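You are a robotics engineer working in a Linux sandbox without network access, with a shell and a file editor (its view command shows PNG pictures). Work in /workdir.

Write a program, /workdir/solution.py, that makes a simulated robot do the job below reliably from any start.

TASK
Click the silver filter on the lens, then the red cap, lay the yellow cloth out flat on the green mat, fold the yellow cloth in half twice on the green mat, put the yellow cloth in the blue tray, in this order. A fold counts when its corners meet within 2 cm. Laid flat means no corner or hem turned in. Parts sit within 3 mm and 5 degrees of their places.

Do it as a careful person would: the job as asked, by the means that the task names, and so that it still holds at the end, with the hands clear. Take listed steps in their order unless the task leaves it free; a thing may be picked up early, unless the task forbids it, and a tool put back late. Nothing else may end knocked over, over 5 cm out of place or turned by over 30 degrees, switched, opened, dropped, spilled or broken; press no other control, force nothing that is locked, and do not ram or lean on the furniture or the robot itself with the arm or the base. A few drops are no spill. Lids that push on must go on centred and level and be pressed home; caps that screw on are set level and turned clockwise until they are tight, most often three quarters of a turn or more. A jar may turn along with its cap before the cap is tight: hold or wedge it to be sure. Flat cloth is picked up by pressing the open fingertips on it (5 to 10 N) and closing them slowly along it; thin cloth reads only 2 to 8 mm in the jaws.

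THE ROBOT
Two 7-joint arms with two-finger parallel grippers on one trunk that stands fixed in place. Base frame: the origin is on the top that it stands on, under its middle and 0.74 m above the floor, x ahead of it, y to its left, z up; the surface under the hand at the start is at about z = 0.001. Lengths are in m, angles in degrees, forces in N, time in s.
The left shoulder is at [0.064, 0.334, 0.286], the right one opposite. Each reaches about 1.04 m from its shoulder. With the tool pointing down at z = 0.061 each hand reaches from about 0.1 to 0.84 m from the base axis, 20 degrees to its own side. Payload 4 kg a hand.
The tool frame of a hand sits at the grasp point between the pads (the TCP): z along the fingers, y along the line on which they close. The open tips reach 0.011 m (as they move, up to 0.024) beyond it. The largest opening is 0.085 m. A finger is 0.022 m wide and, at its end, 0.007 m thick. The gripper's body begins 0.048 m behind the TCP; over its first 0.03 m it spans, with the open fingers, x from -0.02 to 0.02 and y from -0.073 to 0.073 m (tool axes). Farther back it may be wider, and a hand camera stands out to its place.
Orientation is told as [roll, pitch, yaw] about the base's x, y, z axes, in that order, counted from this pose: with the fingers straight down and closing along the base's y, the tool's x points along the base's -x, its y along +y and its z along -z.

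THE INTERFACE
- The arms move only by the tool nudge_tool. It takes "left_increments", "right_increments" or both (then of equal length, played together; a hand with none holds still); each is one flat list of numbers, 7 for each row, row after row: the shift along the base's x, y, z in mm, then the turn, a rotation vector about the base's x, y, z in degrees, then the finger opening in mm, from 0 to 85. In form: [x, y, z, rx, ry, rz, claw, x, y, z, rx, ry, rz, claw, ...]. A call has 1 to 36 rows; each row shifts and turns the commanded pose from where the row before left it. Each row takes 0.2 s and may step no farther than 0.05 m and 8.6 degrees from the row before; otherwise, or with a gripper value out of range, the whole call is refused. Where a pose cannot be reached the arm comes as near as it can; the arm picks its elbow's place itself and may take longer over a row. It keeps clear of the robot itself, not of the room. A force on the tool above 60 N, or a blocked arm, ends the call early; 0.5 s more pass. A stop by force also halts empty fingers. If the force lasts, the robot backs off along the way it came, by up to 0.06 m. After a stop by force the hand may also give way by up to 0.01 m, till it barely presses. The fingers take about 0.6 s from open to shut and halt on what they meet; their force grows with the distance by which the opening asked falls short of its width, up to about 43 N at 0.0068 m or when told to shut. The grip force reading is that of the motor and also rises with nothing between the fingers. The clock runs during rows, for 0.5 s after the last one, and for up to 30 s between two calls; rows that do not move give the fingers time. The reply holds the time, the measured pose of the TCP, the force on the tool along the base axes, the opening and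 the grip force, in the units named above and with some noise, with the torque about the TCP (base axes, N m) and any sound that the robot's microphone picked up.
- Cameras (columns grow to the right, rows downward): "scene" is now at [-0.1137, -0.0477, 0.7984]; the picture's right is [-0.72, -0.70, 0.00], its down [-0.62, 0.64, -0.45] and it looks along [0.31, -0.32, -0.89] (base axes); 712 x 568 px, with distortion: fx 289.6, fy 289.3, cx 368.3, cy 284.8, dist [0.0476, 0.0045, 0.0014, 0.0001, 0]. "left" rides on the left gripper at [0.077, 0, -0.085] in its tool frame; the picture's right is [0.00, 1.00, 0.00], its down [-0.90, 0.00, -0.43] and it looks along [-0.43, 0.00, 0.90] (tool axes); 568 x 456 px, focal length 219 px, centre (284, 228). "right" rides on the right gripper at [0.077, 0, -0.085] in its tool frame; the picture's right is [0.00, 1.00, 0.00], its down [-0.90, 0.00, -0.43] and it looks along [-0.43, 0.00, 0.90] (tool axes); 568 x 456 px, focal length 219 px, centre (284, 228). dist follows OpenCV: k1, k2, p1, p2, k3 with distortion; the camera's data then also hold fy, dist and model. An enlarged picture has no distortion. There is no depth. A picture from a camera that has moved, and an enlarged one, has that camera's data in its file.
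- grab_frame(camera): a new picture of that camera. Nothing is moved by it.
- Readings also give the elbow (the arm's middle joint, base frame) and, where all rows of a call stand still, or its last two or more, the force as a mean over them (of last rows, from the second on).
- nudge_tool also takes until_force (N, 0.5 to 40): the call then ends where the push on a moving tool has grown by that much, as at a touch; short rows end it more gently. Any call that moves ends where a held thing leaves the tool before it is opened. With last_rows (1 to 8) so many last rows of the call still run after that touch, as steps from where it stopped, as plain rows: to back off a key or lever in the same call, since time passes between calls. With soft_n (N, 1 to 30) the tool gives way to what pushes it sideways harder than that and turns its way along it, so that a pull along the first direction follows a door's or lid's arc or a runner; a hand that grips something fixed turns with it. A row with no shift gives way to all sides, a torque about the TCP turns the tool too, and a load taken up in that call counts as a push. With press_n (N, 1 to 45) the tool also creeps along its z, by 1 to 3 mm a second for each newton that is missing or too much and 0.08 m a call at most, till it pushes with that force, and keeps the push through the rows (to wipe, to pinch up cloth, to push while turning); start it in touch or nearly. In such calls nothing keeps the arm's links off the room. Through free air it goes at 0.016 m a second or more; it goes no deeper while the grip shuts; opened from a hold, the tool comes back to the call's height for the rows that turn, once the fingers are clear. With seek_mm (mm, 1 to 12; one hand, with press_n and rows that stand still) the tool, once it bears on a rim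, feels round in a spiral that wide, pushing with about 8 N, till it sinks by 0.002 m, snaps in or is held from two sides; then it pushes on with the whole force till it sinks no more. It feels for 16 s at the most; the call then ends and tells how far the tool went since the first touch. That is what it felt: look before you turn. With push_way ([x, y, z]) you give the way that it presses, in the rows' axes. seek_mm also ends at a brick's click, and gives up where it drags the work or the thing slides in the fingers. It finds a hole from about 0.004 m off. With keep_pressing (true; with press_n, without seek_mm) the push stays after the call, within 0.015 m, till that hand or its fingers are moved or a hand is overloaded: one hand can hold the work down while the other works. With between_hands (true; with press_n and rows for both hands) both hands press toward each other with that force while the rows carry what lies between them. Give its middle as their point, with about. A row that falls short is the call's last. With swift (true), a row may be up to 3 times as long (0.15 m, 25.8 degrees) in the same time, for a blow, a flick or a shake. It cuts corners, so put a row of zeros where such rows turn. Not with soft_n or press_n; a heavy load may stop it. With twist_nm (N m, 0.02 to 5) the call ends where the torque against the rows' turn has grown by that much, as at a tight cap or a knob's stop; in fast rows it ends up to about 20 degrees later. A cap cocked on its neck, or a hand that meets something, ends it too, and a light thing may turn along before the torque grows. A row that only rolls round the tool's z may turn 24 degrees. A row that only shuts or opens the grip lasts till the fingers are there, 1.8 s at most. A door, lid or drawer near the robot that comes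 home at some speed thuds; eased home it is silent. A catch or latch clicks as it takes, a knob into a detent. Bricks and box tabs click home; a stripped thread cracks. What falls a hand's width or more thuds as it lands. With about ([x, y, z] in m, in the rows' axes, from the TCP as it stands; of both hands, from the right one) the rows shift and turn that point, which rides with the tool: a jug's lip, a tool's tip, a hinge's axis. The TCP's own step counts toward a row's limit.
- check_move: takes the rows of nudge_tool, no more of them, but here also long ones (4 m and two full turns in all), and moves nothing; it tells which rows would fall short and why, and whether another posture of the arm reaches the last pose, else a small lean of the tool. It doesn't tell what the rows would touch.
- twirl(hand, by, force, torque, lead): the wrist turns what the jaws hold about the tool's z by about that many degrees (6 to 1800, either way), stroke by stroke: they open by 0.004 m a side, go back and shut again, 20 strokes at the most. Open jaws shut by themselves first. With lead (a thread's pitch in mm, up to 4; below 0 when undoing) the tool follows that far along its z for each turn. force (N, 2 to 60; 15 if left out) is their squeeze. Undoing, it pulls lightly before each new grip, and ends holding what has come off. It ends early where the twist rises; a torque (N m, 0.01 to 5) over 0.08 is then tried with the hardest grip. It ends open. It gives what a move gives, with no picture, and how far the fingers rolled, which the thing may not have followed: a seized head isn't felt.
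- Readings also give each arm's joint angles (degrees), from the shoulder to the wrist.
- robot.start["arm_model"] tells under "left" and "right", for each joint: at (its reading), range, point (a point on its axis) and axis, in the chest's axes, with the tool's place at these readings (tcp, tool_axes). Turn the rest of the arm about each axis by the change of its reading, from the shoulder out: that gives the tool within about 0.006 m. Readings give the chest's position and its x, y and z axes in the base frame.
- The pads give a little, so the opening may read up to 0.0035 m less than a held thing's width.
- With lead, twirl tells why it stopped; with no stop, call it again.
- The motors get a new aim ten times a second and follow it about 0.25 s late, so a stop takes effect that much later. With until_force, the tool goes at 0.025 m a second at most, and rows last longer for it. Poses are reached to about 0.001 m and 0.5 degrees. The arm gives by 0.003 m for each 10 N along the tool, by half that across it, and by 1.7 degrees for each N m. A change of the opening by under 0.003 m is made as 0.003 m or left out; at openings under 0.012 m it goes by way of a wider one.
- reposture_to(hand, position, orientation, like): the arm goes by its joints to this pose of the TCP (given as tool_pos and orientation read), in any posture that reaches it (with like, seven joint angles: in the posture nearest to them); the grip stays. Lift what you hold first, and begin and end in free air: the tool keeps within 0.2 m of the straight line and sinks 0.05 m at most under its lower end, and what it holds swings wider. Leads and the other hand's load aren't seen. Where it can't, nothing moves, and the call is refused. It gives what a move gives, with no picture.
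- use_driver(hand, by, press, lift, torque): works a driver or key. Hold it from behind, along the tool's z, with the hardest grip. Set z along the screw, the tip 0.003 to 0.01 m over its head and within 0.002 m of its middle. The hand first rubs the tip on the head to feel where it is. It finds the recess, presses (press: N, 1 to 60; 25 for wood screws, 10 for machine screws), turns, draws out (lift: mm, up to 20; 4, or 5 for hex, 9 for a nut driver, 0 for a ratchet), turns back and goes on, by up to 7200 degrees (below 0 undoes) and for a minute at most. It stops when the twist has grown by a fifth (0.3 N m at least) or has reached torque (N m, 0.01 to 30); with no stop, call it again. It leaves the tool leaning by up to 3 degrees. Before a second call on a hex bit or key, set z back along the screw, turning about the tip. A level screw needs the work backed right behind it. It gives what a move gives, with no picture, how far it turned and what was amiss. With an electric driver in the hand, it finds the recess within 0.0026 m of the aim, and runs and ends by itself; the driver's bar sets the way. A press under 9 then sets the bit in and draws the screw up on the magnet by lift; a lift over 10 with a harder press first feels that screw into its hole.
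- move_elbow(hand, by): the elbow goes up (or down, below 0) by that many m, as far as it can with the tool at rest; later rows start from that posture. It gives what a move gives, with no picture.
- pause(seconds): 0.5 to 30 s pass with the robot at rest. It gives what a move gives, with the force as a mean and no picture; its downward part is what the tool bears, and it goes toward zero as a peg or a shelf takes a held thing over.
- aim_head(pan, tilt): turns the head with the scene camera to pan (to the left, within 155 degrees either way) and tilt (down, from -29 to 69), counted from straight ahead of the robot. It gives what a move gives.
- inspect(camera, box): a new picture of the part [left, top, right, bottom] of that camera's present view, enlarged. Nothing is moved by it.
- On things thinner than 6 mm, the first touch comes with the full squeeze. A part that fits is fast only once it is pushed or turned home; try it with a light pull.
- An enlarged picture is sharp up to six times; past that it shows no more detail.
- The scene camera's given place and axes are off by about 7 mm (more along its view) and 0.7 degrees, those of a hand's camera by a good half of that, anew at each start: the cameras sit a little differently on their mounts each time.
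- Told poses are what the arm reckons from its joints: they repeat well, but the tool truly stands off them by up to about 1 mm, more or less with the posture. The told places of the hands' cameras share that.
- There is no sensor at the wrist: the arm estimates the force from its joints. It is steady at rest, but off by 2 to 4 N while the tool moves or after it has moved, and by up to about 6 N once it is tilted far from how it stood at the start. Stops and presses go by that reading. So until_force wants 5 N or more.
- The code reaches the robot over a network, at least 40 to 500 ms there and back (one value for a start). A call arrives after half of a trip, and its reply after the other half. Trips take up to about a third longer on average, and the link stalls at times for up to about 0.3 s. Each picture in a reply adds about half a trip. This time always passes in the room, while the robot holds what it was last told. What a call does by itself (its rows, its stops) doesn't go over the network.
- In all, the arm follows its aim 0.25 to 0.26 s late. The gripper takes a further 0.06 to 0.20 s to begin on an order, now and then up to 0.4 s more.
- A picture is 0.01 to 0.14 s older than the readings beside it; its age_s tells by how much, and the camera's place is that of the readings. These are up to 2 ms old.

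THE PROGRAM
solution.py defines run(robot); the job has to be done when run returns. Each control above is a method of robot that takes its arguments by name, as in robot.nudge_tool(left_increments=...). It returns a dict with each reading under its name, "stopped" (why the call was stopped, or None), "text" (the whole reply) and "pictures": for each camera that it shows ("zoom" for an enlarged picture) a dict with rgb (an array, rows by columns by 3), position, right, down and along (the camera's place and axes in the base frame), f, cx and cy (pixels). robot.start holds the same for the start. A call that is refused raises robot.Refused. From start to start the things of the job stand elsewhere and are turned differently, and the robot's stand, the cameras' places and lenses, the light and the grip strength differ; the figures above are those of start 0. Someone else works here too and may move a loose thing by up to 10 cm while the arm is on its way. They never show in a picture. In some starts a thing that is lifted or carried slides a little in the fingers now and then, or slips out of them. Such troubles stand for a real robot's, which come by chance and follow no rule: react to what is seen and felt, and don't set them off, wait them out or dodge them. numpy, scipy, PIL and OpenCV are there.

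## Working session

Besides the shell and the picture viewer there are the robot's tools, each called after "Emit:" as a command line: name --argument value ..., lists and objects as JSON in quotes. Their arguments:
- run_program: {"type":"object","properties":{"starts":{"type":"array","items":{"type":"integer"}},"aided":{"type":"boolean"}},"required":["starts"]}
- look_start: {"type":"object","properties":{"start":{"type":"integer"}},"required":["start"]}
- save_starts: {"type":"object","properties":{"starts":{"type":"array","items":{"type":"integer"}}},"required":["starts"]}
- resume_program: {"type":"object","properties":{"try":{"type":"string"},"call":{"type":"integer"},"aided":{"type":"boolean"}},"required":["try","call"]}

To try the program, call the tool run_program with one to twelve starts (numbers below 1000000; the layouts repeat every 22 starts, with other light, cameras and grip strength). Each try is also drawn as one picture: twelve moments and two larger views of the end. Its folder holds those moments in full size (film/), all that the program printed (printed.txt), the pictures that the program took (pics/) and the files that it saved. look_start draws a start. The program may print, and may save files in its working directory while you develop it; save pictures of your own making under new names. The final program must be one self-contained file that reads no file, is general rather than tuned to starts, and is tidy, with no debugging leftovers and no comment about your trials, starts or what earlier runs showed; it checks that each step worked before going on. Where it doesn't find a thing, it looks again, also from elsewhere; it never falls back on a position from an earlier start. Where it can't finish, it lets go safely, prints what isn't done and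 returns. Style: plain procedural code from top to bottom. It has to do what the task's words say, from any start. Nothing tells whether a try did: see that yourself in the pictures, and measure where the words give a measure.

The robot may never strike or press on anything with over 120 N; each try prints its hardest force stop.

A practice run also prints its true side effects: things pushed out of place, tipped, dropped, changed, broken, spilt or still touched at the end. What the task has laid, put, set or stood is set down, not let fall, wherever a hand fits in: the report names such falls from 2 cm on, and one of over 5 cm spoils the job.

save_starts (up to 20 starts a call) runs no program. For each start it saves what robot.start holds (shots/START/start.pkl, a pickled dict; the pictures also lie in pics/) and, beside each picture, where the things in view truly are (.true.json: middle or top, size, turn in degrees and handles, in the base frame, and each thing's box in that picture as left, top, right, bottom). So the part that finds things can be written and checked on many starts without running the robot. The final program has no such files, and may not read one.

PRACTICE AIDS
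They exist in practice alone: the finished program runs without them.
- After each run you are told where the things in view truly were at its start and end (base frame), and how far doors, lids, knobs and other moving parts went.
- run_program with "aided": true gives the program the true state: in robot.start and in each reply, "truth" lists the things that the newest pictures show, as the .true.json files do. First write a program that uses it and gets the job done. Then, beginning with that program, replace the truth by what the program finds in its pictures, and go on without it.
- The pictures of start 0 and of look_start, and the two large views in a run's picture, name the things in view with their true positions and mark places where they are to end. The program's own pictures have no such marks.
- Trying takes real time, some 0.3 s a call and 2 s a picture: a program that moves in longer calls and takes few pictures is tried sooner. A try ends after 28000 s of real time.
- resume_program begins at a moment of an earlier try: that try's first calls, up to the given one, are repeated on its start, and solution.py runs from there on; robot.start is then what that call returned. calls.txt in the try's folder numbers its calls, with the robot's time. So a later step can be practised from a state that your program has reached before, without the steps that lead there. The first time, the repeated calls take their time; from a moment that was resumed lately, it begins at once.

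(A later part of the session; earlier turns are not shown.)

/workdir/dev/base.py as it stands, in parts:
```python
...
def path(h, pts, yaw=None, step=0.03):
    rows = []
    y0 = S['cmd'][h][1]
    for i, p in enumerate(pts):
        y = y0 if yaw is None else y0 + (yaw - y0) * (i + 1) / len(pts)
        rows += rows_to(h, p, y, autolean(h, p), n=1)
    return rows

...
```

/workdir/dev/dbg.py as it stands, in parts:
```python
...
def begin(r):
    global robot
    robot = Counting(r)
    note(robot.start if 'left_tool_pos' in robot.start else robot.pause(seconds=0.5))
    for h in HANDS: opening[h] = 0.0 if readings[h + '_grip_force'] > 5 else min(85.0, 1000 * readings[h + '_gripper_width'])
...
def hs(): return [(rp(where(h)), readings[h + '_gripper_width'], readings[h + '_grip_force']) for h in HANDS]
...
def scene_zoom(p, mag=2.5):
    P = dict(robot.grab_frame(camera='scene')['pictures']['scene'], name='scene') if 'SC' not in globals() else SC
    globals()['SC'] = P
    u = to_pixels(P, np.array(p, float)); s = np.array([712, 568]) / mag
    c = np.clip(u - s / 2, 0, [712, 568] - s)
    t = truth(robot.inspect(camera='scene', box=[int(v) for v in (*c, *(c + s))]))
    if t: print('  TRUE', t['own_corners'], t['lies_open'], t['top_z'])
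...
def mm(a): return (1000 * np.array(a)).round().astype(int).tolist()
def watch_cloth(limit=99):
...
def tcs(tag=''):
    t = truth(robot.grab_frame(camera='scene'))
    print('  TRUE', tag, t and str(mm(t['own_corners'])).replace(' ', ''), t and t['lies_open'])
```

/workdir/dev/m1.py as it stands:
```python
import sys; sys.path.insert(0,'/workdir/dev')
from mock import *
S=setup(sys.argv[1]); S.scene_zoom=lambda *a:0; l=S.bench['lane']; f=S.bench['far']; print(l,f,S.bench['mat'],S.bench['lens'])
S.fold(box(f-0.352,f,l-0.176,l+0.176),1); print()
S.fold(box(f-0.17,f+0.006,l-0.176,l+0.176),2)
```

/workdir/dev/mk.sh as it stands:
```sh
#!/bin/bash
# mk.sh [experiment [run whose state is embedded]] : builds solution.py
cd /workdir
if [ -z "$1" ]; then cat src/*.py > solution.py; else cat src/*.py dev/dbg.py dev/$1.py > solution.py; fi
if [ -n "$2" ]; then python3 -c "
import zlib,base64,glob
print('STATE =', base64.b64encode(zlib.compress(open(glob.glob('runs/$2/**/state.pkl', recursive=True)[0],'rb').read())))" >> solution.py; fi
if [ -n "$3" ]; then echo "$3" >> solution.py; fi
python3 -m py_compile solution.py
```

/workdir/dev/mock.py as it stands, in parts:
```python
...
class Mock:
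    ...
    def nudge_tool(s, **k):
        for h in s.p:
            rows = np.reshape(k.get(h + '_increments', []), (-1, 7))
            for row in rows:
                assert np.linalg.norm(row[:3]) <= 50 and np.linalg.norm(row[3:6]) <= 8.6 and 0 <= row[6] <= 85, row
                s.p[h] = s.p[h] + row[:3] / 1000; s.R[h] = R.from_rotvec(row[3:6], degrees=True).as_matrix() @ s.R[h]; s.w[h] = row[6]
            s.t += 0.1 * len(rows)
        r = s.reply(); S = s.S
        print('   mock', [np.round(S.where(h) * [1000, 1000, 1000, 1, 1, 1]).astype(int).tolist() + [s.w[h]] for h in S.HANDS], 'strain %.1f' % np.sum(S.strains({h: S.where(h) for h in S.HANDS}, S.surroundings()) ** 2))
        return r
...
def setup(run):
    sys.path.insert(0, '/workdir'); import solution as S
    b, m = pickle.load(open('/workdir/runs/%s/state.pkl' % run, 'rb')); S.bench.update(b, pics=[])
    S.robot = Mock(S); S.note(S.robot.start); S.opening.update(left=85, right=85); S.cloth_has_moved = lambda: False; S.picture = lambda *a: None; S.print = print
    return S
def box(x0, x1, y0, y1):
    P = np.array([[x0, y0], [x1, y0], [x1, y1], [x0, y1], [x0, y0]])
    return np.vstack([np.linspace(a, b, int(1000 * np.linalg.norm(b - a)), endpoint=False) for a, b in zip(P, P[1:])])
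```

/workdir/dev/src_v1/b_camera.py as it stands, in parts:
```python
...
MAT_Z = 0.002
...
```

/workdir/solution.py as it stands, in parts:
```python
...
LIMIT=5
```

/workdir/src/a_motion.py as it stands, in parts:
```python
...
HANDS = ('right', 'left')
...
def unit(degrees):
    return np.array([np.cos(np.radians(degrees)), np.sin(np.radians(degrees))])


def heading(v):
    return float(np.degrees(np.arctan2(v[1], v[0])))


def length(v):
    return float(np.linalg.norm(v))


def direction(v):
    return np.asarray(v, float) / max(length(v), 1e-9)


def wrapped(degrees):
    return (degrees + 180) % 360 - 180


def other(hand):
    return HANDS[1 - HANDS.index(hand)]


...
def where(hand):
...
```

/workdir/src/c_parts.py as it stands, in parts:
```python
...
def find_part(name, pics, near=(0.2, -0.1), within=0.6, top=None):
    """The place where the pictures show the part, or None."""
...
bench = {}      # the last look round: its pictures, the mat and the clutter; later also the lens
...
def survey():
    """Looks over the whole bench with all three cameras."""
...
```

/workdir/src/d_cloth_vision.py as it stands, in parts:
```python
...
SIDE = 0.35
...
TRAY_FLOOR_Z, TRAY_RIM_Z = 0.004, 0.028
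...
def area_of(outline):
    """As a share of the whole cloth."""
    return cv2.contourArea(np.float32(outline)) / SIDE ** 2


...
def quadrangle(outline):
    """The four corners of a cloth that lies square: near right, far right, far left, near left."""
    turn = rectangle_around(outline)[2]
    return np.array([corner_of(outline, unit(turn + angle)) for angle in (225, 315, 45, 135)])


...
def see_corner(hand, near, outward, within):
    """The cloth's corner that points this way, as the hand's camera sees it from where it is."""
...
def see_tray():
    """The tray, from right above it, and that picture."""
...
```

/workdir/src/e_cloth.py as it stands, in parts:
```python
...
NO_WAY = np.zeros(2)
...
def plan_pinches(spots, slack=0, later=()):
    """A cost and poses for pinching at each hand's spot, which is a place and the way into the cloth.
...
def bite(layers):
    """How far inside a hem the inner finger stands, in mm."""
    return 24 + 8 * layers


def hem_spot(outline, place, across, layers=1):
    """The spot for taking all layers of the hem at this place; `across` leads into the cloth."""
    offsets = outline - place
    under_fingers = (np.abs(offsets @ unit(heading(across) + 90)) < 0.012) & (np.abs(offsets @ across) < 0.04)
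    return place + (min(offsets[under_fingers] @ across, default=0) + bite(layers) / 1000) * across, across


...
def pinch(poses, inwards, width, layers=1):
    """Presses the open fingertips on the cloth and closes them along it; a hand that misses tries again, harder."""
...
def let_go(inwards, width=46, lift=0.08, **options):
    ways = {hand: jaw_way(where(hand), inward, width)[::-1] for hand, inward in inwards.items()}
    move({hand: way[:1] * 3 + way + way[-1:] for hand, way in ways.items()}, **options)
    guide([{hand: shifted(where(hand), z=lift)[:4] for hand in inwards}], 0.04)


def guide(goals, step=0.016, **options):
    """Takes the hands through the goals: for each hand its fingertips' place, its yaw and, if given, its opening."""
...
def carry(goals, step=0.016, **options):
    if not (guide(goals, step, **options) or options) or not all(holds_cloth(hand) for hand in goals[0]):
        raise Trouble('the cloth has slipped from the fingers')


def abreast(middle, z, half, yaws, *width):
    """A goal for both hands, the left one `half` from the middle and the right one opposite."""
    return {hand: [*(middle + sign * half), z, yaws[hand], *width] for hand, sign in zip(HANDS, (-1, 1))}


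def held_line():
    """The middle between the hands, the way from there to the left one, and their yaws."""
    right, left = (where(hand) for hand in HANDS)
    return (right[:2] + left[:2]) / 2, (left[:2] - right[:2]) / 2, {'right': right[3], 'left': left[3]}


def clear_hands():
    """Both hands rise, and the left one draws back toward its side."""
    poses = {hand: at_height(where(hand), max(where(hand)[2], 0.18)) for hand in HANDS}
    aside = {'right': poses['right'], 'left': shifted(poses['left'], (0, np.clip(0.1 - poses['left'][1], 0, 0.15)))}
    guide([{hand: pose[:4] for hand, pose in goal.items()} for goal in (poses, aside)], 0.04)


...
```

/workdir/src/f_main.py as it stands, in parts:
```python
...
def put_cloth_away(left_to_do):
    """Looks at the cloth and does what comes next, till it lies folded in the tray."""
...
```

View /workdir/my/m.png

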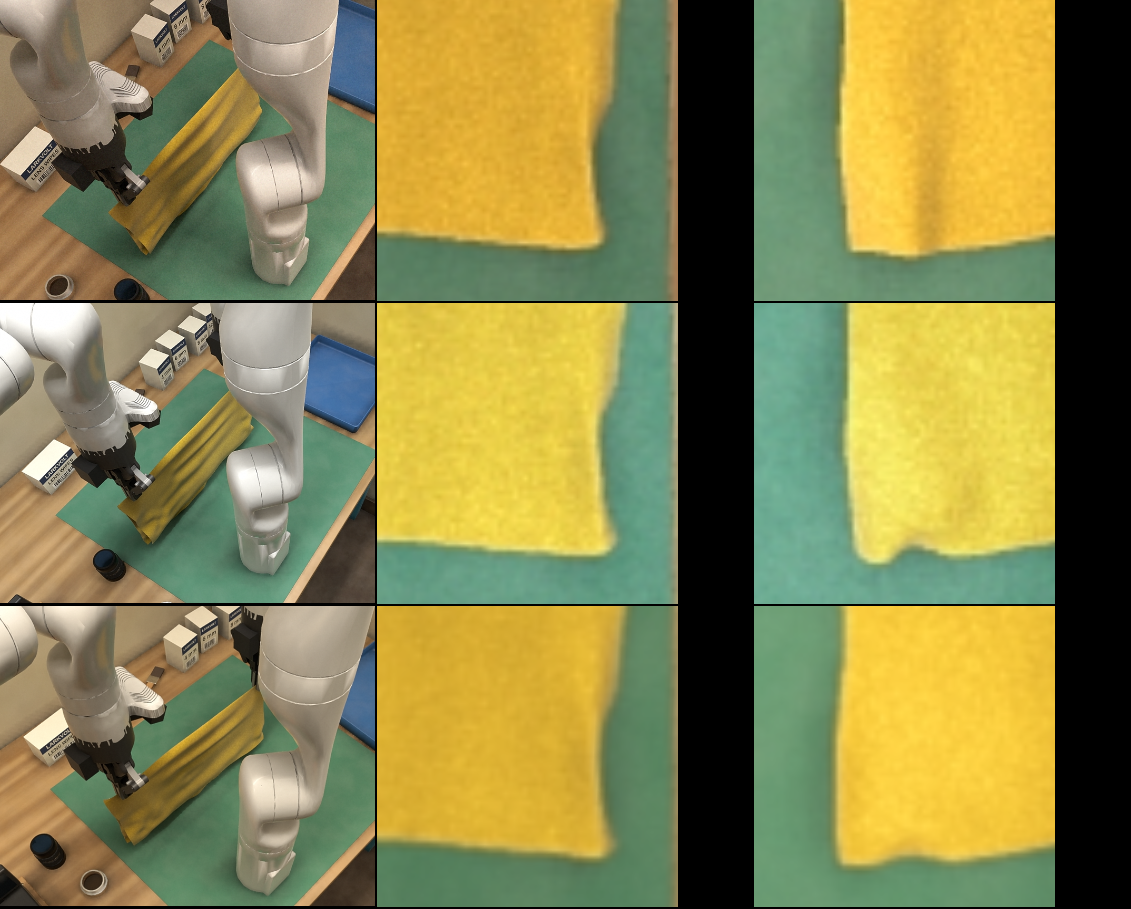

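```bash
cd /workdir; cat > dev/q32.py <<'E'
import builtins
def print(*a, **k):
    with open('log.txt', 'a') as f: builtins.print(*a, **k, file=f)
def fold(outline, times):
    side = np.sign(bench['tray'][1] - bench['lane'])
    right, left = quadrangle(outline)[[0, 3] if times == 1 else [3, 2] if side < 0 else [1, 0]]
    across, inset = direction(left - right), 0.04 if times == 1 else 0.022
    inward, turn = unit(heading(across) - 90), wrapped(90 - heading(across))
    spots = {'right': hem_spot(outline, right + inset * across, inward, times), 'left': hem_spot(outline, left - inset * across, inward, times)}
    width = length(left - right)
    y = bench['lane'] - side * (SIDE - width) / 2
    far, hang = bench['far'] - 0.012, SIDE - bite(times) / 1000 + 0.005
    track = [(far - 0.225, hang + 0.03), (far - 0.225, hang + 0.005), (far - 0.13, hang - 0.065), (far, hang - 0.175)]
    turns = dict.fromkeys(HANDS, turn)
    cost, poses = plan_pinches(spots, 0, [abreast(np.array([x, y]), z, np.array([0, width / 2 - inset]), turns) for x, z in track[1::2]])
    pinch(poses, dict.fromkeys(HANDS, inward), bite(times) + 8, times)
    tcs('pinched')
    middle, half, yaws = held_line()
    carry([abreast(middle + 0.03 * inward, 0.06, half, yaws), abreast(middle + 0.1 * inward, hang + 0.03, half, yaws)], 0.02)
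    span, start = length(half), middle + 0.1 * inward
    goals = []
    for part in np.linspace(0, 1, 5)[1:]:
        goals.append(abreast(start + part * ([track[0][0], y] - start), hang + 0.03, span * unit(heading(half) + part * (90 - heading(half))), {hand: yaws[hand] + part * turn for hand in HANDS}))
    half, yaws = np.array([0, span]), {hand: yaws[hand] + turn for hand in HANDS}
    carry(goals)
    tcs('hanging'); scene_zoom([track[0][0], y, 0.15], 2.5)
    carry([abreast(np.array([x, y]), z, half, yaws) for x, z in track[1:]])
    tcs('laid')
    ends = {hand: see_corner(hand, np.array([far - 0.175, y + sign * width / 2]), np.array([-1, sign]), 0.05) for hand, sign in zip(HANDS, (-1, 1))}
    across = direction(ends['left'] - ends['right'])
    inward, half = unit(heading(across) - 90), across * span
    yaws = {hand: yaws[hand] + heading(across) - 90 for hand in HANDS}
    landing = sum(ends.values()) / 2 + (bite(times) / 1000 - 0.003) * inward
    carry([abreast(landing + back * inward, MAT_Z + 0.002 * times + z, half, yaws) for back, z in ((0.09, 0.11), (0.015, 0.025), (0, 0.008), (0, 0.002))])
    tcs('down'); print('  HANDS', str([mm(where(h)[:2]) for h in HANDS] + [mm(ends[h]) for h in HANDS] + [mm(-inward)]).replace(' ', ''))
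    let_go(dict.fromkeys(HANDS, inward), bite(times) + 14, press_n=5, push_way=[0, 0, -1])
    clear_hands()
def lies_folded(outline, times): return abs(area_of(outline) * 2 ** times - 1) < 0.2
def into_tray(outline): raise KeyError
def run(r):
    begin(r); watch_cloth(LIMIT)
    try:
        survey(); bench['lens'] = find_part('lens', bench['pics'])
        put_cloth_away([])
    except KeyError: print('LIMIT')
E
dev/mk.sh q32 "" "LIMIT=5"; sed -i 's/S.scene_zoom=lambda \*a:0;/S.scene_zoom=lambda *a:0; S.see_corner=lambda h,n,*a:n;/' dev/m1.py; sed -i 's/+ \[s.w\[h\]\]/+ [int(s.w[h])]/' dev/mock.py;  python3 dev/m1.py 102_start11 | grep -E "mock|^$"; python3 dev/m1.py 102_start21 | grep -E "mock|^$"
```

```text
   mock [[149, -541, 70, 90, 0, 12, 48], [149, -240, 70, 270, 0, -12, 48]] strain 0.0
   mock [[129, -527, 4, 90, 1, 12, 40], [129, -255, 4, 270, 1, -12, 40]] strain 4.1
   mock [[149, -527, 5, 90, 3, 12, 0], [149, -255, 5, 270, 3, -12, 0]] strain 1.5
   mock [[249, -527, 353, 90, 0, 0, 0], [249, -255, 353, 270, 1, -5, 0]] strain 0.0
   mock [[232, -528, 353, 90, 0, 0, 0], [232, -256, 353, 270, 1, -4, 0]] strain 0.0
   mock [[457, -528, 148, 90, 0, 0, 0], [457, -256, 148, 270, 2, -4, 0]] strain 0.0
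   mock [[311, -528, 6, 90, 0, 0, 0], [311, -256, 6, 270, 0, 1, 0]] strain 0.0
   mock [[288, -528, 4, 90, 0, 0, 46], [288, -256, 4, 270, 0, 1, 46]] strain 0.0
   mock [[288, -528, 84, 90, 0, 0, 46], [288, -256, 84, 270, 0, 0, 46]] strain 0.0
   mock [[288, -528, 180, 90, 0, 0, 46], [288, -106, 180, 270, 0, 0, 46]] strain 0.0

   mock [[321, -255, 72, 360, 0, 0, 48], [446, -255, 72, 180, 6, 0, 48]] strain 8.5
   mock [[321, -231, 3, 360, 0, -2, 48], [453, -231, 3, 180, 6, -2, 48]] strain 7.2
   mock [[321, -255, 6, 360, 0, -5, 0], [453, -255, 6, 180, 6, -5, 0]] strain 6.7
   mock [[321, -355, 345, 354, 7, -7, 0], [453, -355, 345, 179, 9, -30, 0]] strain 0.1
   mock [[232, -370, 345, 427, 26, -39, 0], [232, -238, 345, 259, -7, -21, 0]] strain 0.6
   mock [[457, -370, 140, 390, 42, -41, 0], [457, -238, 140, 264, -9, -15, 0]] strain 0.4
   mock [[319, -370, 8, 433, 55, -49, 0], [319, -238, 8, 263, -8, -5, 0]] strain 0.8
   mock [[292, -370, 4, 433, 55, -49, 54], [292, -238, 4, 263, -8, -5, 54]] strain 5.3
   mock [[292, -370, 84, 435, 52, -60, 54], [292, -238, 84, 254, -12, -9, 54]] strain 1.0
   mock [[292, -370, 180, 401, 19, -39, 54], [292, -88, 180, 254, -2, -1, 54]] strain 0.0
   mock [[104, -127, 70, 90, 0, -12, 48], [104, 119, 71, 270, 0, 9, 48]] strain 0.5
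   mock [[84, -142, 4, 90, 1, -12, 40], [84, 130, 4, 270, 1, 9, 40]] strain 31.6
   mock [[104, -142, 5, 90, 3, -12, 0], [104, 130, 5, 270, 3, 9, 0]] strain 10.7
   mock [[204, -142, 353, 90, 0, 0, 0], [204, 130, 353, 270, 0, 0, 0]] strain 0.0
   mock [[187, -141, 353, 90, 0, 0, 0], [187, 131, 353, 270, 0, 0, 0]] strain 0.0
   mock [[412, -141, 148, 90, 0, 0, 0], [412, 131, 148, 270, 0, 0, 0]] strain 0.0
   mock [[266, -141, 6, 90, 0, 0, 0], [266, 131, 6, 270, 0, 0, 0]] strain 0.0
   mock [[243, -141, 4, 90, 0, 0, 46], [243, 131, 4, 270, 0, 0, 46]] strain 0.0
   mock [[243, -141, 84, 90, 0, 0, 46], [243, 131, 84, 270, 0, 0, 46]] strain 0.0
   mock [[243, -141, 180, 90, 0, 0, 46], [243, 131, 180, 270, 0, 0, 46]] strain 0.0

   mock [[423, -142, 70, 180, -12, 0, 48], [254, -142, 69, 180, 18, 0, 48]] strain 0.0
   mock [[408, -166, 3, 180, -12, 2, 48], [276, -166, 3, 180, 18, 2, 48]] strain 0.0
   mock [[408, -142, 6, 180, -12, 5, 0], [276, -142, 6, 180, 18, 5, 0]] strain 0.0
   mock [[408, -42, 345, 180, -12, 0, 0], [276, -42, 345, 180, 13, 0, 0]] strain 0.1
   mock [[187, -159, 345, 89, -6, 11, 0], [187, -27, 345, 88, 5, -12, 0]] strain 0.1
   mock [[412, -159, 140, 90, -1, 12, 0], [412, -27, 140, 90, 1, -13, 0]] strain 0.1
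   mock [[274, -159, 8, 90, -2, 12, 0], [274, -27, 8, 89, 1, -13, 0]] strain 0.1
   mock [[247, -159, 4, 90, -2, 12, 54], [247, -27, 4, 89, 1, -13, 54]] strain 37.7
   mock [[247, -159, 84, 89, -3, 12, 54], [247, -27, 84, 88, 2, -13, 54]] strain 0.1
   mock [[247, -159, 180, 89, 0, 0, 54], [247, 100, 180, 88, 0, 0, 54]] strain 0.0
```

```bash
cd /workdir; for f in dev/q1[0-9].py dev/q2[0-9].py; do echo "== $f: $(grep -E '^def ' $f | tr '\n' ' ' | cut -c1-160)"; done; grep -l -i tray dev/*.py | tr '\n' ' '; for r in $(ls runs | grep -E '^0(6[5-9]|7[0-9]|8[01])'); do echo "$r: $(tail -n 2 runs/$r/printed.txt | cut -c1-170 | tr '\n' '|')"; done
```

```text
== dev/q10.py: def run(r): 
== dev/q11.py: def run(r): 
== dev/q12.py: def grasp(h, pose, inward, bite, gap, drag, t, force): def fold(outline, times): def run(r): 
== dev/q13.py: def grasp(h, edge, inward, bite, gap, drag, t, force, lean): def run(r): 
== dev/q14.py: def run(r): 
== dev/q15.py: def grasp(h, O, inset, bite, gap, t0, t1, force, shots=True): def run(r): 
== dev/q16.py: def run(r): 
== dev/q17.py: def run(r): 
== dev/q18.py: def grasp(h, O, inset, bite, gap, t0, t1, force): def run(r): 
== dev/q19.py: def grasp(h, O, k, depth, w0, force, lean=0): def run(r): 
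== dev/q20.py: def run(r): 
== dev/q21.py: def run(r): 
== dev/q22.py: def print(*a, **k): def guide(goals, *a, **k): def run(r): 
== dev/q23.py: def trial(O, k, b, inset=0.02, force=10, tilt=2.0, gap=8, step=7, rep=1): def run(r): 
== dev/q24.py: def shot(tag, h='right'): def guide(goals, *a, **k): def run(r): 
== dev/q25.py: def tip_spot(corners, index): def shot(tag, zoom=3, aim=None): def fold_again(outline): def run(r): 
== dev/q26.py: def scoop_pose(place, z, way, tilt, width, yaw): def shot(tag, aim=None, zoom=2): def run(r): 
== dev/q27.py: def shot(tag, h='right', zoom=3): def fold2(outline): def iron(hand, place, way, yaw): def run(r): 
== dev/q28.py: def iron(*a): def run(r): 
== dev/q29.py: def side(tag): def iron(corner, way, along, layers): def guide(goals, *a, **k): def run(r): 
dev/e_cloth_v1.py dev/e_cloth_v2.py dev/lay.py dev/lg.py dev/map.py dev/q16.py dev/q20.py dev/q21.py dev/q22.py dev/q25.py dev/q30.py dev/q31.py dev/q32.py dev/q8.py dev/t10.py dev/t12.py dev/t9.py 065_start18:   TRUE [[0.325, -0.442, 0.005], [0.3, -0.361, 0.017], [0.297, -0.147, 0.224], [0.297, -0.093, 0.004]] 0.35 0.243|  TROUBLE 549 the cloth is not where it should be [([0.353, -0.162, 0.236, 180, 0, 0], 0.0024, 9.0), ([0.33, 0.28, 0.33, 90, 0, 0], 0.0235, 0.0)]|
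066_start18: down 0.0408 0.0023 | 33 0.0332 0.0025 | 26 0.0243 0.0032 | 19 0.0189 0.0035 | 12 0.0116 0.0036 | 0 0.0043 0.004 | up 0.0035 0.0043 | up 0.0035 0.028 |   TRUE  [[283,-508,|down 0.0424 0.0002 | 33 0.0343 0.0016 | 26 0.024 0.0033 | 19 0.0189 0.0033 | 12 0.0124 0.0038 | 0 0.0049 0.0037 | up 0.0043 0.004 | up 0.0032 0.0282 |   TRUE  [[285,-478,|
067_start1: NOT DONE|  TRUE end [[378,-596,12],[157,-544,4],[185,-220,5],[448,-255,9]] 0.76|
067_start15: NOT DONE|  TRUE end [[260,-603,37],[61,-836,5],[63,-849,13],[69,-843,18]] 0.32|
067_start18: NOT DONE|  TRUE end [[171,-486,3],[437,-467,3],[348,-152,3],[174,-143,14]] 0.7|
067_start21: NOT DONE|  TRUE end [[240,64,15],[51,131,3],[105,-181,3],[160,-269,11]] 0.43|
067_start5: NOT DONE|  TRUE end [[152,-524,3],[436,-501,3],[339,-190,3],[183,-185,12]] 0.72|
067_start9: NOT DONE|  TRUE end [[416,-538,5],[172,-502,4],[175,-210,15],[410,-189,10]] 0.79|
068_start18:   TRUE [[0.169, -0.494, 0.003], [0.432, -0.468, 0.003], [0.371, -0.12, 0.004], [0.162, -0.169, 0.02]] 0.73 0.039|  TRUE  [[177,-494,3],[432,-467,3],[373,-118,4],[180,-151,19]] 0.76|
069_start18:   TRUE [[0.171, -0.495, 0.003], [0.446, -0.463, 0.003], [0.385, -0.112, 0.004], [0.162, -0.167, 0.014]] 0.78 0.041|  TRUE  [[177,-497,3],[446,-463,3],[386,-112,4],[196,-199,12]] 0.82|
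070_start15: 12 0.0125 0.0435 [0.04 0.   0.05] |    ! 410.8 ['right hand out of reach, approached as far as the arm can: row 1 (row 1: joint 4, 7 at its end (1 is at the |0 0.0 0.0436 [0.19 0.01 0.05] | up 0.0 0.0497 [-0.2   0.14  0.01] | up 0.0 0.0745 [-0.07 -0.09 -0.08] |   TRUE  [[261,-346,3],[260,-339,6],[259,-348,15],[269,-341,21]] 0.|
071_start15: [60, 32]|  394 see_cloth #54 (a0.264,[176,172,182,163],(0.27,[[290,-351,3],[292,-348,6],[289,-351,16],[296,-345,22]]))|
072_start15: down 0.0468 0.0018 [-0.06  0.25  0.1 ] | 38 0.0388 0.0027 [ 0.05  0.11 -0.01] | 29 0.0293 0.0037 [ 0.   -0.03 -0.02] | 20 0.0196 0.0045 [0.08 0.29 0.03] | 12 0.0104 0.005|
073_start15:                    ~~~~~^^^^^^^^|KeyError: 'pics'|
074_start15: [299, -337, 35]  TRUE  [[290,-351,3],[292,-347,6],[290,-352,16],[296,-348,21]] 0.26|  424 see_cloth #64 (a0.264,[177,176,182,164],(0.26,[[290,-351,3],[292,-347,6],[290,-352,16],[296,-348,21]]))|
075_start15: [300, -340, 34]  TRUE  [[288,-354,3],[290,-350,7],[284,-345,14],[290,-342,18]] 0.27|  423 see_cloth #60 (a0.262,[174,170,178,169],(0.27,[[288,-354,3],[290,-350,7],[284,-345,14],[290,-342,18]]))|
076_start15: False|  TRUE end [[233,-593,33],[67,-836,5],[66,-851,10],[68,-843,18]] 0.29|
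077_start15: down 0.0472 0.0018 | 38 0.0377 0.0033 | 29 0.0295 0.0041 | 20 0.0204 0.005 | 12 0.0127 0.0053 | 0 0.0097 0.0054 | up 0.0088 0.006 | up 0.0084 0.0293 |   TRUE  [[279,-347,|
078_start15: [285, -354]|down 0.0855 -0.0109 | 67 0.0672 -0.0043 | 48 0.0489 -0.0006 | 30 0.0304 0.002 | 12 0.0116 0.0029 | 0 0.0041 0.0027 | up 0.0041 0.0041 | up 0.0041 0.0292 |   TRUE  [[292,-|
079_start15:    ! 459.1 ['stops so far: 1, the hardest at 69 N']|False|
080_start15: [0.072, -0.84, 0.04, 44, -1, -17]  TRUE  [[56,-858,5],[60,-857,7],[53,-858,25],[49,-849,60]] 0.26|False|
081_start15: [0.087, -0.807, 0.055, 231, 0, -1]  TRUE  [[71,-820,5],[75,-818,10],[72,-824,18],[81,-817,16]] 0.26|True|
```

```bash
cd /workdir; cat > dev/q32.py <<'E'
import builtins
def print(*a, **k):
    with open('log.txt', 'a') as f: builtins.print(*a, **k, file=f)
def fold1_mid(outline):
    corners = quadrangle(outline)
    middles = {hand: corners[list(pair)].mean(axis=0) for hand, pair in zip(HANDS, ((0, 1), (3, 2)))}
    across = direction(middles['left'] - middles['right'])
    inwards = dict(zip(HANDS, (across, -across)))
    way = unit(heading(across) - 90)
    spots = {hand: (middles[hand] + 0.025 * inwards[hand] - 0.002 * way, way) for hand in HANDS}
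    pinch(plan_pinches(spots)[1], dict.fromkeys(HANDS, NO_WAY), 40)
    end = np.array([min(bench['far'], 0.44), bench['lane']]); way = unit(0)
    middle, half, yaws = held_line()
    carry([abreast(middle, 0.04, half, yaws)])
    carry([abreast(middle, 0.04, half + 0.012 * across, yaws)], 0.003, until_force=5)
    half = direction(half) * (length(held_line()[1]) - 0.001)
    carry([abreast(middle, 0.2, half, yaws), abreast(end - 0.24 * way, 0.2, half, yaws)])
    carry([abreast(end - back * way, z, half, yaws) for back, z in ((0.24, 0.175), (0.13, 0.11), (0.025, 0.025), (0, 0.009))])
    guide([abreast(end + ahead / 1000 * way, z / 1000 + 0.002, half, yaws, width) for ahead, z, width in ((0, 7, 12), (0, 7, 30), (0, 50, 30))], 0.009)
    clear_hands()
def fold1_v2(outline):
    times = 1
    corners = quadrangle(outline)
    held, ends = (dict(zip(HANDS, corners[list(pair)])) for pair in ((1, 2), (0, 3)))
    way = direction(sum(ends.values()) - sum(held.values()))
    along = {hand: direction(held[other(hand)] - held[hand]) for hand in HANDS}
    inset = 0.05
    spots = {hand: hem_spot(outline, held[hand] + inset * along[hand], way, times) for hand in HANDS}
    cost, poses = plan_pinches(spots, 0, [{hand: [*(spots[hand][0] + 0.15 * way), 0.012, 0] for hand in HANDS}])
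    pinch(poses, dict.fromkeys(HANDS, way), bite(times) + 8, times)
    def targets(expected, within):
        return {hand: see_corner(hand, expected[hand], way - along[hand], within) for hand in HANDS}
    middle, half, yaws = held_line()
    back = np.clip(min(bench['far'] + 0.014, 0.465) - middle[0], 0, 0.15)
    carry([abreast(middle - back * way, 0.23 + 0.005 * times, half, yaws)], 0.02)
    ends = targets({hand: held[hand] + (0.205 - back) * way for hand in HANDS}, 0.06)
    carry([abreast(sum(ends.values()) / 2 - 0.175 * way, 0.13, half, yaws)], 0.02)
    ends = targets(ends, 0.04)
    middle, half = sum(ends.values()) / 2 + [0, -0.004], direction(ends['left'] - ends['right']) * length(half)
    landing, hem, stack = -24 - 4 * times, 6 * times, MAT_Z + 0.002 * times
    def stroke(half, steps):
        return [abreast(middle + ahead / 1000 * way, stack + z / 1000, half, yaws, *width) for ahead, z, *width in steps]
    carry(stroke(half, [(landing - 100, 107), (landing, 7)]))
    guide(stroke(half, [(landing + 4, 6, 12), (landing + 12, 6, 24), (hem + 6, 5, 24), (hem + 11, 1, 24), (hem + 11, 30, 24)]), 0.009)
    corners = half + (inset - 0.013) * direction(half)
    guide(stroke(corners, [(-33, 40, 24), (-33, 40, 6), (-33, 6, 6), (-8, 5, 6), (-3, 1, 6), (-3, 30, 6)]), 0.009)
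    clear_hands()
def fold(outline, times):
    if times == 1:
        mid = int(bench['lens'][0] * 100) % 2
        print('  {%s}' % ('mid' if mid else 'v2'))
        return (fold1_mid if mid else fold1_v2)(outline)
    right, left = quadrangle(outline)[[3, 2]]
    across, inset = direction(left - right), 0.022
    inward = unit(heading(across) - 90)
    spots = {'right': hem_spot(outline, right + inset * across, inward, times), 'left': hem_spot(outline, left - inset * across, inward, times)}
    width = length(left - right)
    hang = SIDE - bite(times) / 1000 + 0.005
    cost, poses = plan_pinches(spots, 0)
    pinch(poses, dict.fromkeys(HANDS, inward), bite(times) + 8, times)
    tcs('pinched')
    middle, half, yaws = held_line()
    end = (right + left) / 2
    carry([abreast(middle + 0.03 * inward, 0.06, half, yaws), abreast(middle + 0.08 * inward, hang - 0.04, half, yaws), abreast(middle + 0.08 * inward, hang + 0.03, half, yaws), abreast(end, hang + 0.03, half, yaws)])
    tcs('hanging'); scene_zoom([*end, 0.15], 2.5)
    carry([abreast(end + ahead * inward, z, half, yaws) for ahead, z in ((0, hang + 0.005), (0.085, hang - 0.06), (0.215, hang - 0.175))])
    tcs('laid')
    ends = {hand: see_corner(hand, corner + 0.04 * inward, sign * across - inward, 0.05) for hand, sign, corner in zip(HANDS, (-1, 1), (right, left))}
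    across = direction(ends['left'] - ends['right'])
    yaws = {hand: yaws[hand] + heading(across) - heading(half) for hand in HANDS}
    inward, half = unit(heading(across) - 90), across * length(half)
    landing = ends['right'] + inset * across + half + (bite(times) / 1000 - 0.003) * inward
    carry([abreast(landing + back * inward, MAT_Z + 0.002 * times + z, half, yaws) for back, z in ((0.09, 0.11), (0.015, 0.025), (0, 0.008), (0, 0.004))])
    tcs('down'); print('  HANDS', str([mm(where(h)[:2]) for h in HANDS] + [mm(ends[h]) for h in HANDS] + [mm(-inward)]).replace(' ', ''), hs())
    let_go(dict.fromkeys(HANDS, inward), bite(times) + 14, press_n=5, push_way=[0, 0, -1])
    clear_hands()
def lies_folded(outline, times): return abs(area_of(outline) * 2 ** times - 1) < 0.2
def into_tray(outline):
    tray = see_tray()[0]
    hand = 'right' if tray[1] < bench['lane'] else 'left'
    tip, *beside = quadrangle(outline)[[3, 2, 0]]
    inward = direction(sum(direction(corner - tip) for corner in beside))
    place = tip + 0.024 * inward
    plans = []
    for quarter in range(4):
        diagonal = unit(tray[2] + 45 + 90 * quarter)
        turn = wrapped(heading(diagonal) - heading(-inward))
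        goals = [{hand: [*(tray[:2] + ahead * diagonal), z, turn]} for ahead, z in ((-0.13, 0.28), (-0.13, 0.235), (-0.07, 0.195), (0.08, 0.04), (0.098, 0.012))]
        cost, poses = plan_pinches({hand: (place, unit(heading(inward) + 90))}, 0, goals[1::3])
        plans.append((cost + (turn / 90) ** 2, poses, goals))
    cost, poses, goals = min(plans, key=lambda plan: plan[0])
    pinch(poses, {hand: NO_WAY}, 85)
    yaw = where(hand)[3]
    lift = [{hand: [*(place + ahead * inward), z, 0]} for ahead, z in ((0.01, 0.04), (0.15, 0.22), (0.15, 0.28))]
    carry([{hand: [*goal[hand][:3], yaw + goal[hand][3]]} for goal in lift + goals[:1]], 0.02)
    scene_zoom([*tray[:2], 0.15], 3)
    carry([{hand: [*goal[hand][:3], yaw + goal[hand][3]]} for goal in goals[1:]], 0.016)
    x, y, _, yaw = where(hand)[:4]
    steps = [(3, 0), (3, 12), (3, 30), (50, 30), (50, 6), (50, 6), (50, 6), (5, 6), (60, 6)]
    guide([{hand: [x, y, TRAY_FLOOR_Z + z / 1000, yaw, width]} for z, width in steps], 0.009)
def run(r):
    begin(r); watch_cloth(LIMIT)
    _l = lies_in_tray
    def l(): print('  1 lies_in_tray', _l()); return True
    globals()['lies_in_tray'] = l
    try:
        survey(); bench['lens'] = find_part('lens', bench['pics'])
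        put_cloth_away([])
    except KeyError: print('LIMIT')
    tcs('end')
E
dev/mk.sh q32 "" "LIMIT=6"; cat > dev/m1.py <<'E'
import sys; sys.path.insert(0,'/workdir/dev')
from mock import *
S=setup(sys.argv[1]); S.scene_zoom=lambda *a:0; S.see_corner=lambda h,n,*a:n; l=S.bench['lane']; f=S.bench['far']; print(l,f,S.bench['mat'],S.bench['lens'])
S.see_tray=lambda:(S.bench['tray'],0)
if len(sys.argv)>2:
    S.fold1_mid(box(f-0.352,f,l-0.176,l+0.176)); print()
    S.fold1_v2(box(f-0.352,f,l-0.176,l+0.176)); print()
f=min(f,0.445)
S.fold(box(f-0.17,f+0.006,l-0.176,l+0.176),2); print()
S.into_tray(box(f-0.17,f+0.006,l-0.04,l+0.136))
E
python3 dev/m1.py 102_start11 1| grep -E "mock|^$"; python3 dev/m1.py 102_start21 | grep -E "mock|^$"
```

```text
   mock [[291, -542, 72, 90, 0, 0, 48], [291, -240, 72, 90, 0, 0, 48]] strain 0.0
   mock [[291, -542, 4, 90, 0, 0, 40], [291, -240, 4, 90, 0, 0, 40]] strain 0.0
   mock [[291, -542, 5, 90, 0, 0, 0], [291, -240, 5, 90, 0, 0, 0]] strain 0.0
   mock [[291, -542, 40, 90, 0, 0, 0], [291, -240, 40, 90, 0, 0, 0]] strain 0.0
   mock [[291, -554, 40, 90, 0, 0, 0], [291, -228, 40, 90, 0, 0, 0]] strain 0.0
   mock [[200, -553, 200, 90, 0, 0, 0], [200, -229, 200, 90, 0, 0, 0]] strain 0.0
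   mock [[440, -553, 9, 90, 0, 0, 0], [440, -229, 9, 90, 1, 0, 0]] strain 0.0
   mock [[440, -553, 52, 90, 0, 0, 30], [440, -229, 52, 90, 0, 0, 30]] strain 0.0
   mock [[440, -553, 180, 90, 0, 0, 30], [440, -79, 180, 90, 0, 0, 30]] strain 0.0

   mock [[437, -517, 72, 270, 0, 0, 48], [437, -261, 72, 270, 0, -3, 48]] strain 0.0
   mock [[457, -517, 4, 270, -1, 0, 40], [457, -265, 4, 270, -1, -3, 40]] strain 0.3
   mock [[437, -517, 5, 270, -3, 0, 0], [437, -265, 5, 270, -3, -3, 0]] strain 0.0
   mock [[465, -517, 235, 270, 0, 0, 0], [465, -265, 235, 270, 6, -9, 0]] strain 0.0
   mock [[467, -517, 130, 270, 0, 0, 0], [467, -265, 130, 270, 3, -5, 0]] strain 0.0
   mock [[320, -521, 11, 270, 0, 0, 0], [320, -269, 11, 270, 0, 0, 0]] strain 0.0
   mock [[275, -521, 34, 270, 0, 0, 24], [275, -269, 34, 270, 0, 0, 24]] strain 0.0
   mock [[295, -558, 34, 270, 0, 0, 6], [295, -232, 34, 270, 0, 1, 6]] strain 0.0
   mock [[295, -558, 180, 270, 0, 0, 6], [295, -82, 180, 270, 0, 0, 6]] strain 0.0

   mock [[297, -255, 72, 360, 0, 0, 48], [429, -255, 72, 180, 0, 0, 48]] strain 1.0
   mock [[297, -231, 3, 360, 0, -2, 48], [429, -231, 3, 180, 0, -2, 48]] strain 2.8
   mock [[297, -255, 6, 360, 0, -5, 0], [429, -255, 6, 180, 0, -5, 0]] strain 1.4
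   mock [[297, -215, 345, 359, 6, 2, 0], [429, -215, 345, 179, 1, -13, 0]] strain 0.1
   mock [[297, -430, 140, 349, 8, -17, 0], [429, -430, 140, 179, 5, -28, 0]] strain 0.1
   mock [[297, -292, 10, 359, -1, -1, 0], [429, -292, 10, 173, -3, -5, 0]] strain 0.4
   mock [[297, -265, 6, 359, -1, -1, 54], [429, -265, 6, 173, -3, -5, 54]] strain 1.2
   mock [[297, -265, 86, 359, 5, 0, 54], [429, -265, 86, 173, -4, -3, 54]] strain 0.0
   mock [[297, -265, 180, 359, 0, 0, 54], [429, -115, 180, 173, 0, 0, 54]] strain 0.0

   mock [[295, -274, 72, 135, -2, 2, 48], [330, 280, 330, 90, 0, 0, 54]] strain 0.0
   mock [[292, -272, -8, 135, -2, 2, 85], [330, 280, 330, 90, 0, 0, 54]] strain 0.3
   mock [[292, -272, 5, 135, -2, 2, 0], [330, 280, 330, 90, 0, 0, 54]] strain 0.0
   mock [[311, -704, 280, 135, 0, 0, 0], [330, 280, 330, 90, 0, 0, 54]] strain 0.0
   mock [[253, -921, 280, 140, 0, -12, 0], [330, 280, 330, 90, 0, 0, 54]] strain 0.1
   mock [[92, -760, 12, 135, 0, 0, 0], [330, 280, 330, 90, 0, 0, 54]] strain 0.0
   mock [[92, -760, 64, 135, 0, 0, 6], [330, 280, 330, 90, 0, 0, 54]] strain 0.0
   mock [[269, 130, 72, 360, 6, 0, 48], [415, 130, 72, 180, -6, 0, 48]] strain 0.0
   mock [[276, 154, 3, 360, 6, -2, 48], [408, 154, 3, 180, -6, -2, 48]] strain 0.0
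   mock [[276, 130, 6, 360, 6, -5, 0], [408, 130, 6, 180, -6, -5, 0]] strain 0.0
   mock [[276, 170, 345, 360, 5, 7, 0], [408, 170, 345, 180, -4, -5, 0]] strain 0.0
   mock [[276, -45, 140, 360, 5, 0, 0], [408, -45, 140, 180, -5, 0, 0]] strain 0.0
   mock [[276, 93, 10, 360, 5, 0, 0], [408, 93, 10, 180, -5, 0, 0]] strain 0.0
   mock [[276, 120, 6, 360, 5, 0, 54], [408, 120, 6, 180, -5, 0, 54]] strain 0.0
   mock [[276, 120, 86, 360, 5, 0, 54], [408, 120, 86, 180, -5, 0, 54]] strain 0.0
   mock [[276, 120, 180, 360, 6, 1, 54], [408, 120, 180, 180, -5, -1, 54]] strain 0.0

   mock [[360, -450, 300, 180, 0, 0, 54], [271, 113, 72, 135, 0, 0, 48]] strain 0.0
   mock [[360, -450, 300, 180, 0, 0, 54], [271, 113, -8, 135, 0, 0, 85]] strain 0.0
   mock [[360, -450, 300, 180, 0, 0, 54], [271, 113, 5, 135, 0, 0, 0]] strain 0.0
   mock [[360, -450, 300, 180, 0, 0, 54], [392, 238, 280, 134, 0, 0, 0]] strain 0.0
   mock [[360, -450, 300, 180, 0, 0, 54], [235, 403, 12, 134, -10, -3, 0]] strain 0.0
   mock [[360, -450, 300, 180, 0, 0, 54], [235, 403, 64, 134, -7, -2, 6]] strain 0.0
```

```bash
cd /workdir; sed -i 's/((-0.13, 0.28), (-0.13, 0.235), (-0.07, 0.195), (0.08, 0.04), (0.098, 0.012))/((-0.15, 0.28), (-0.15, 0.255), (-0.085, 0.2), (0.08, 0.04), (0.098, 0.012))/' dev/q32.py; dev/mk.sh q32 "" "LIMIT=6"
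```

```text
(no output)
```

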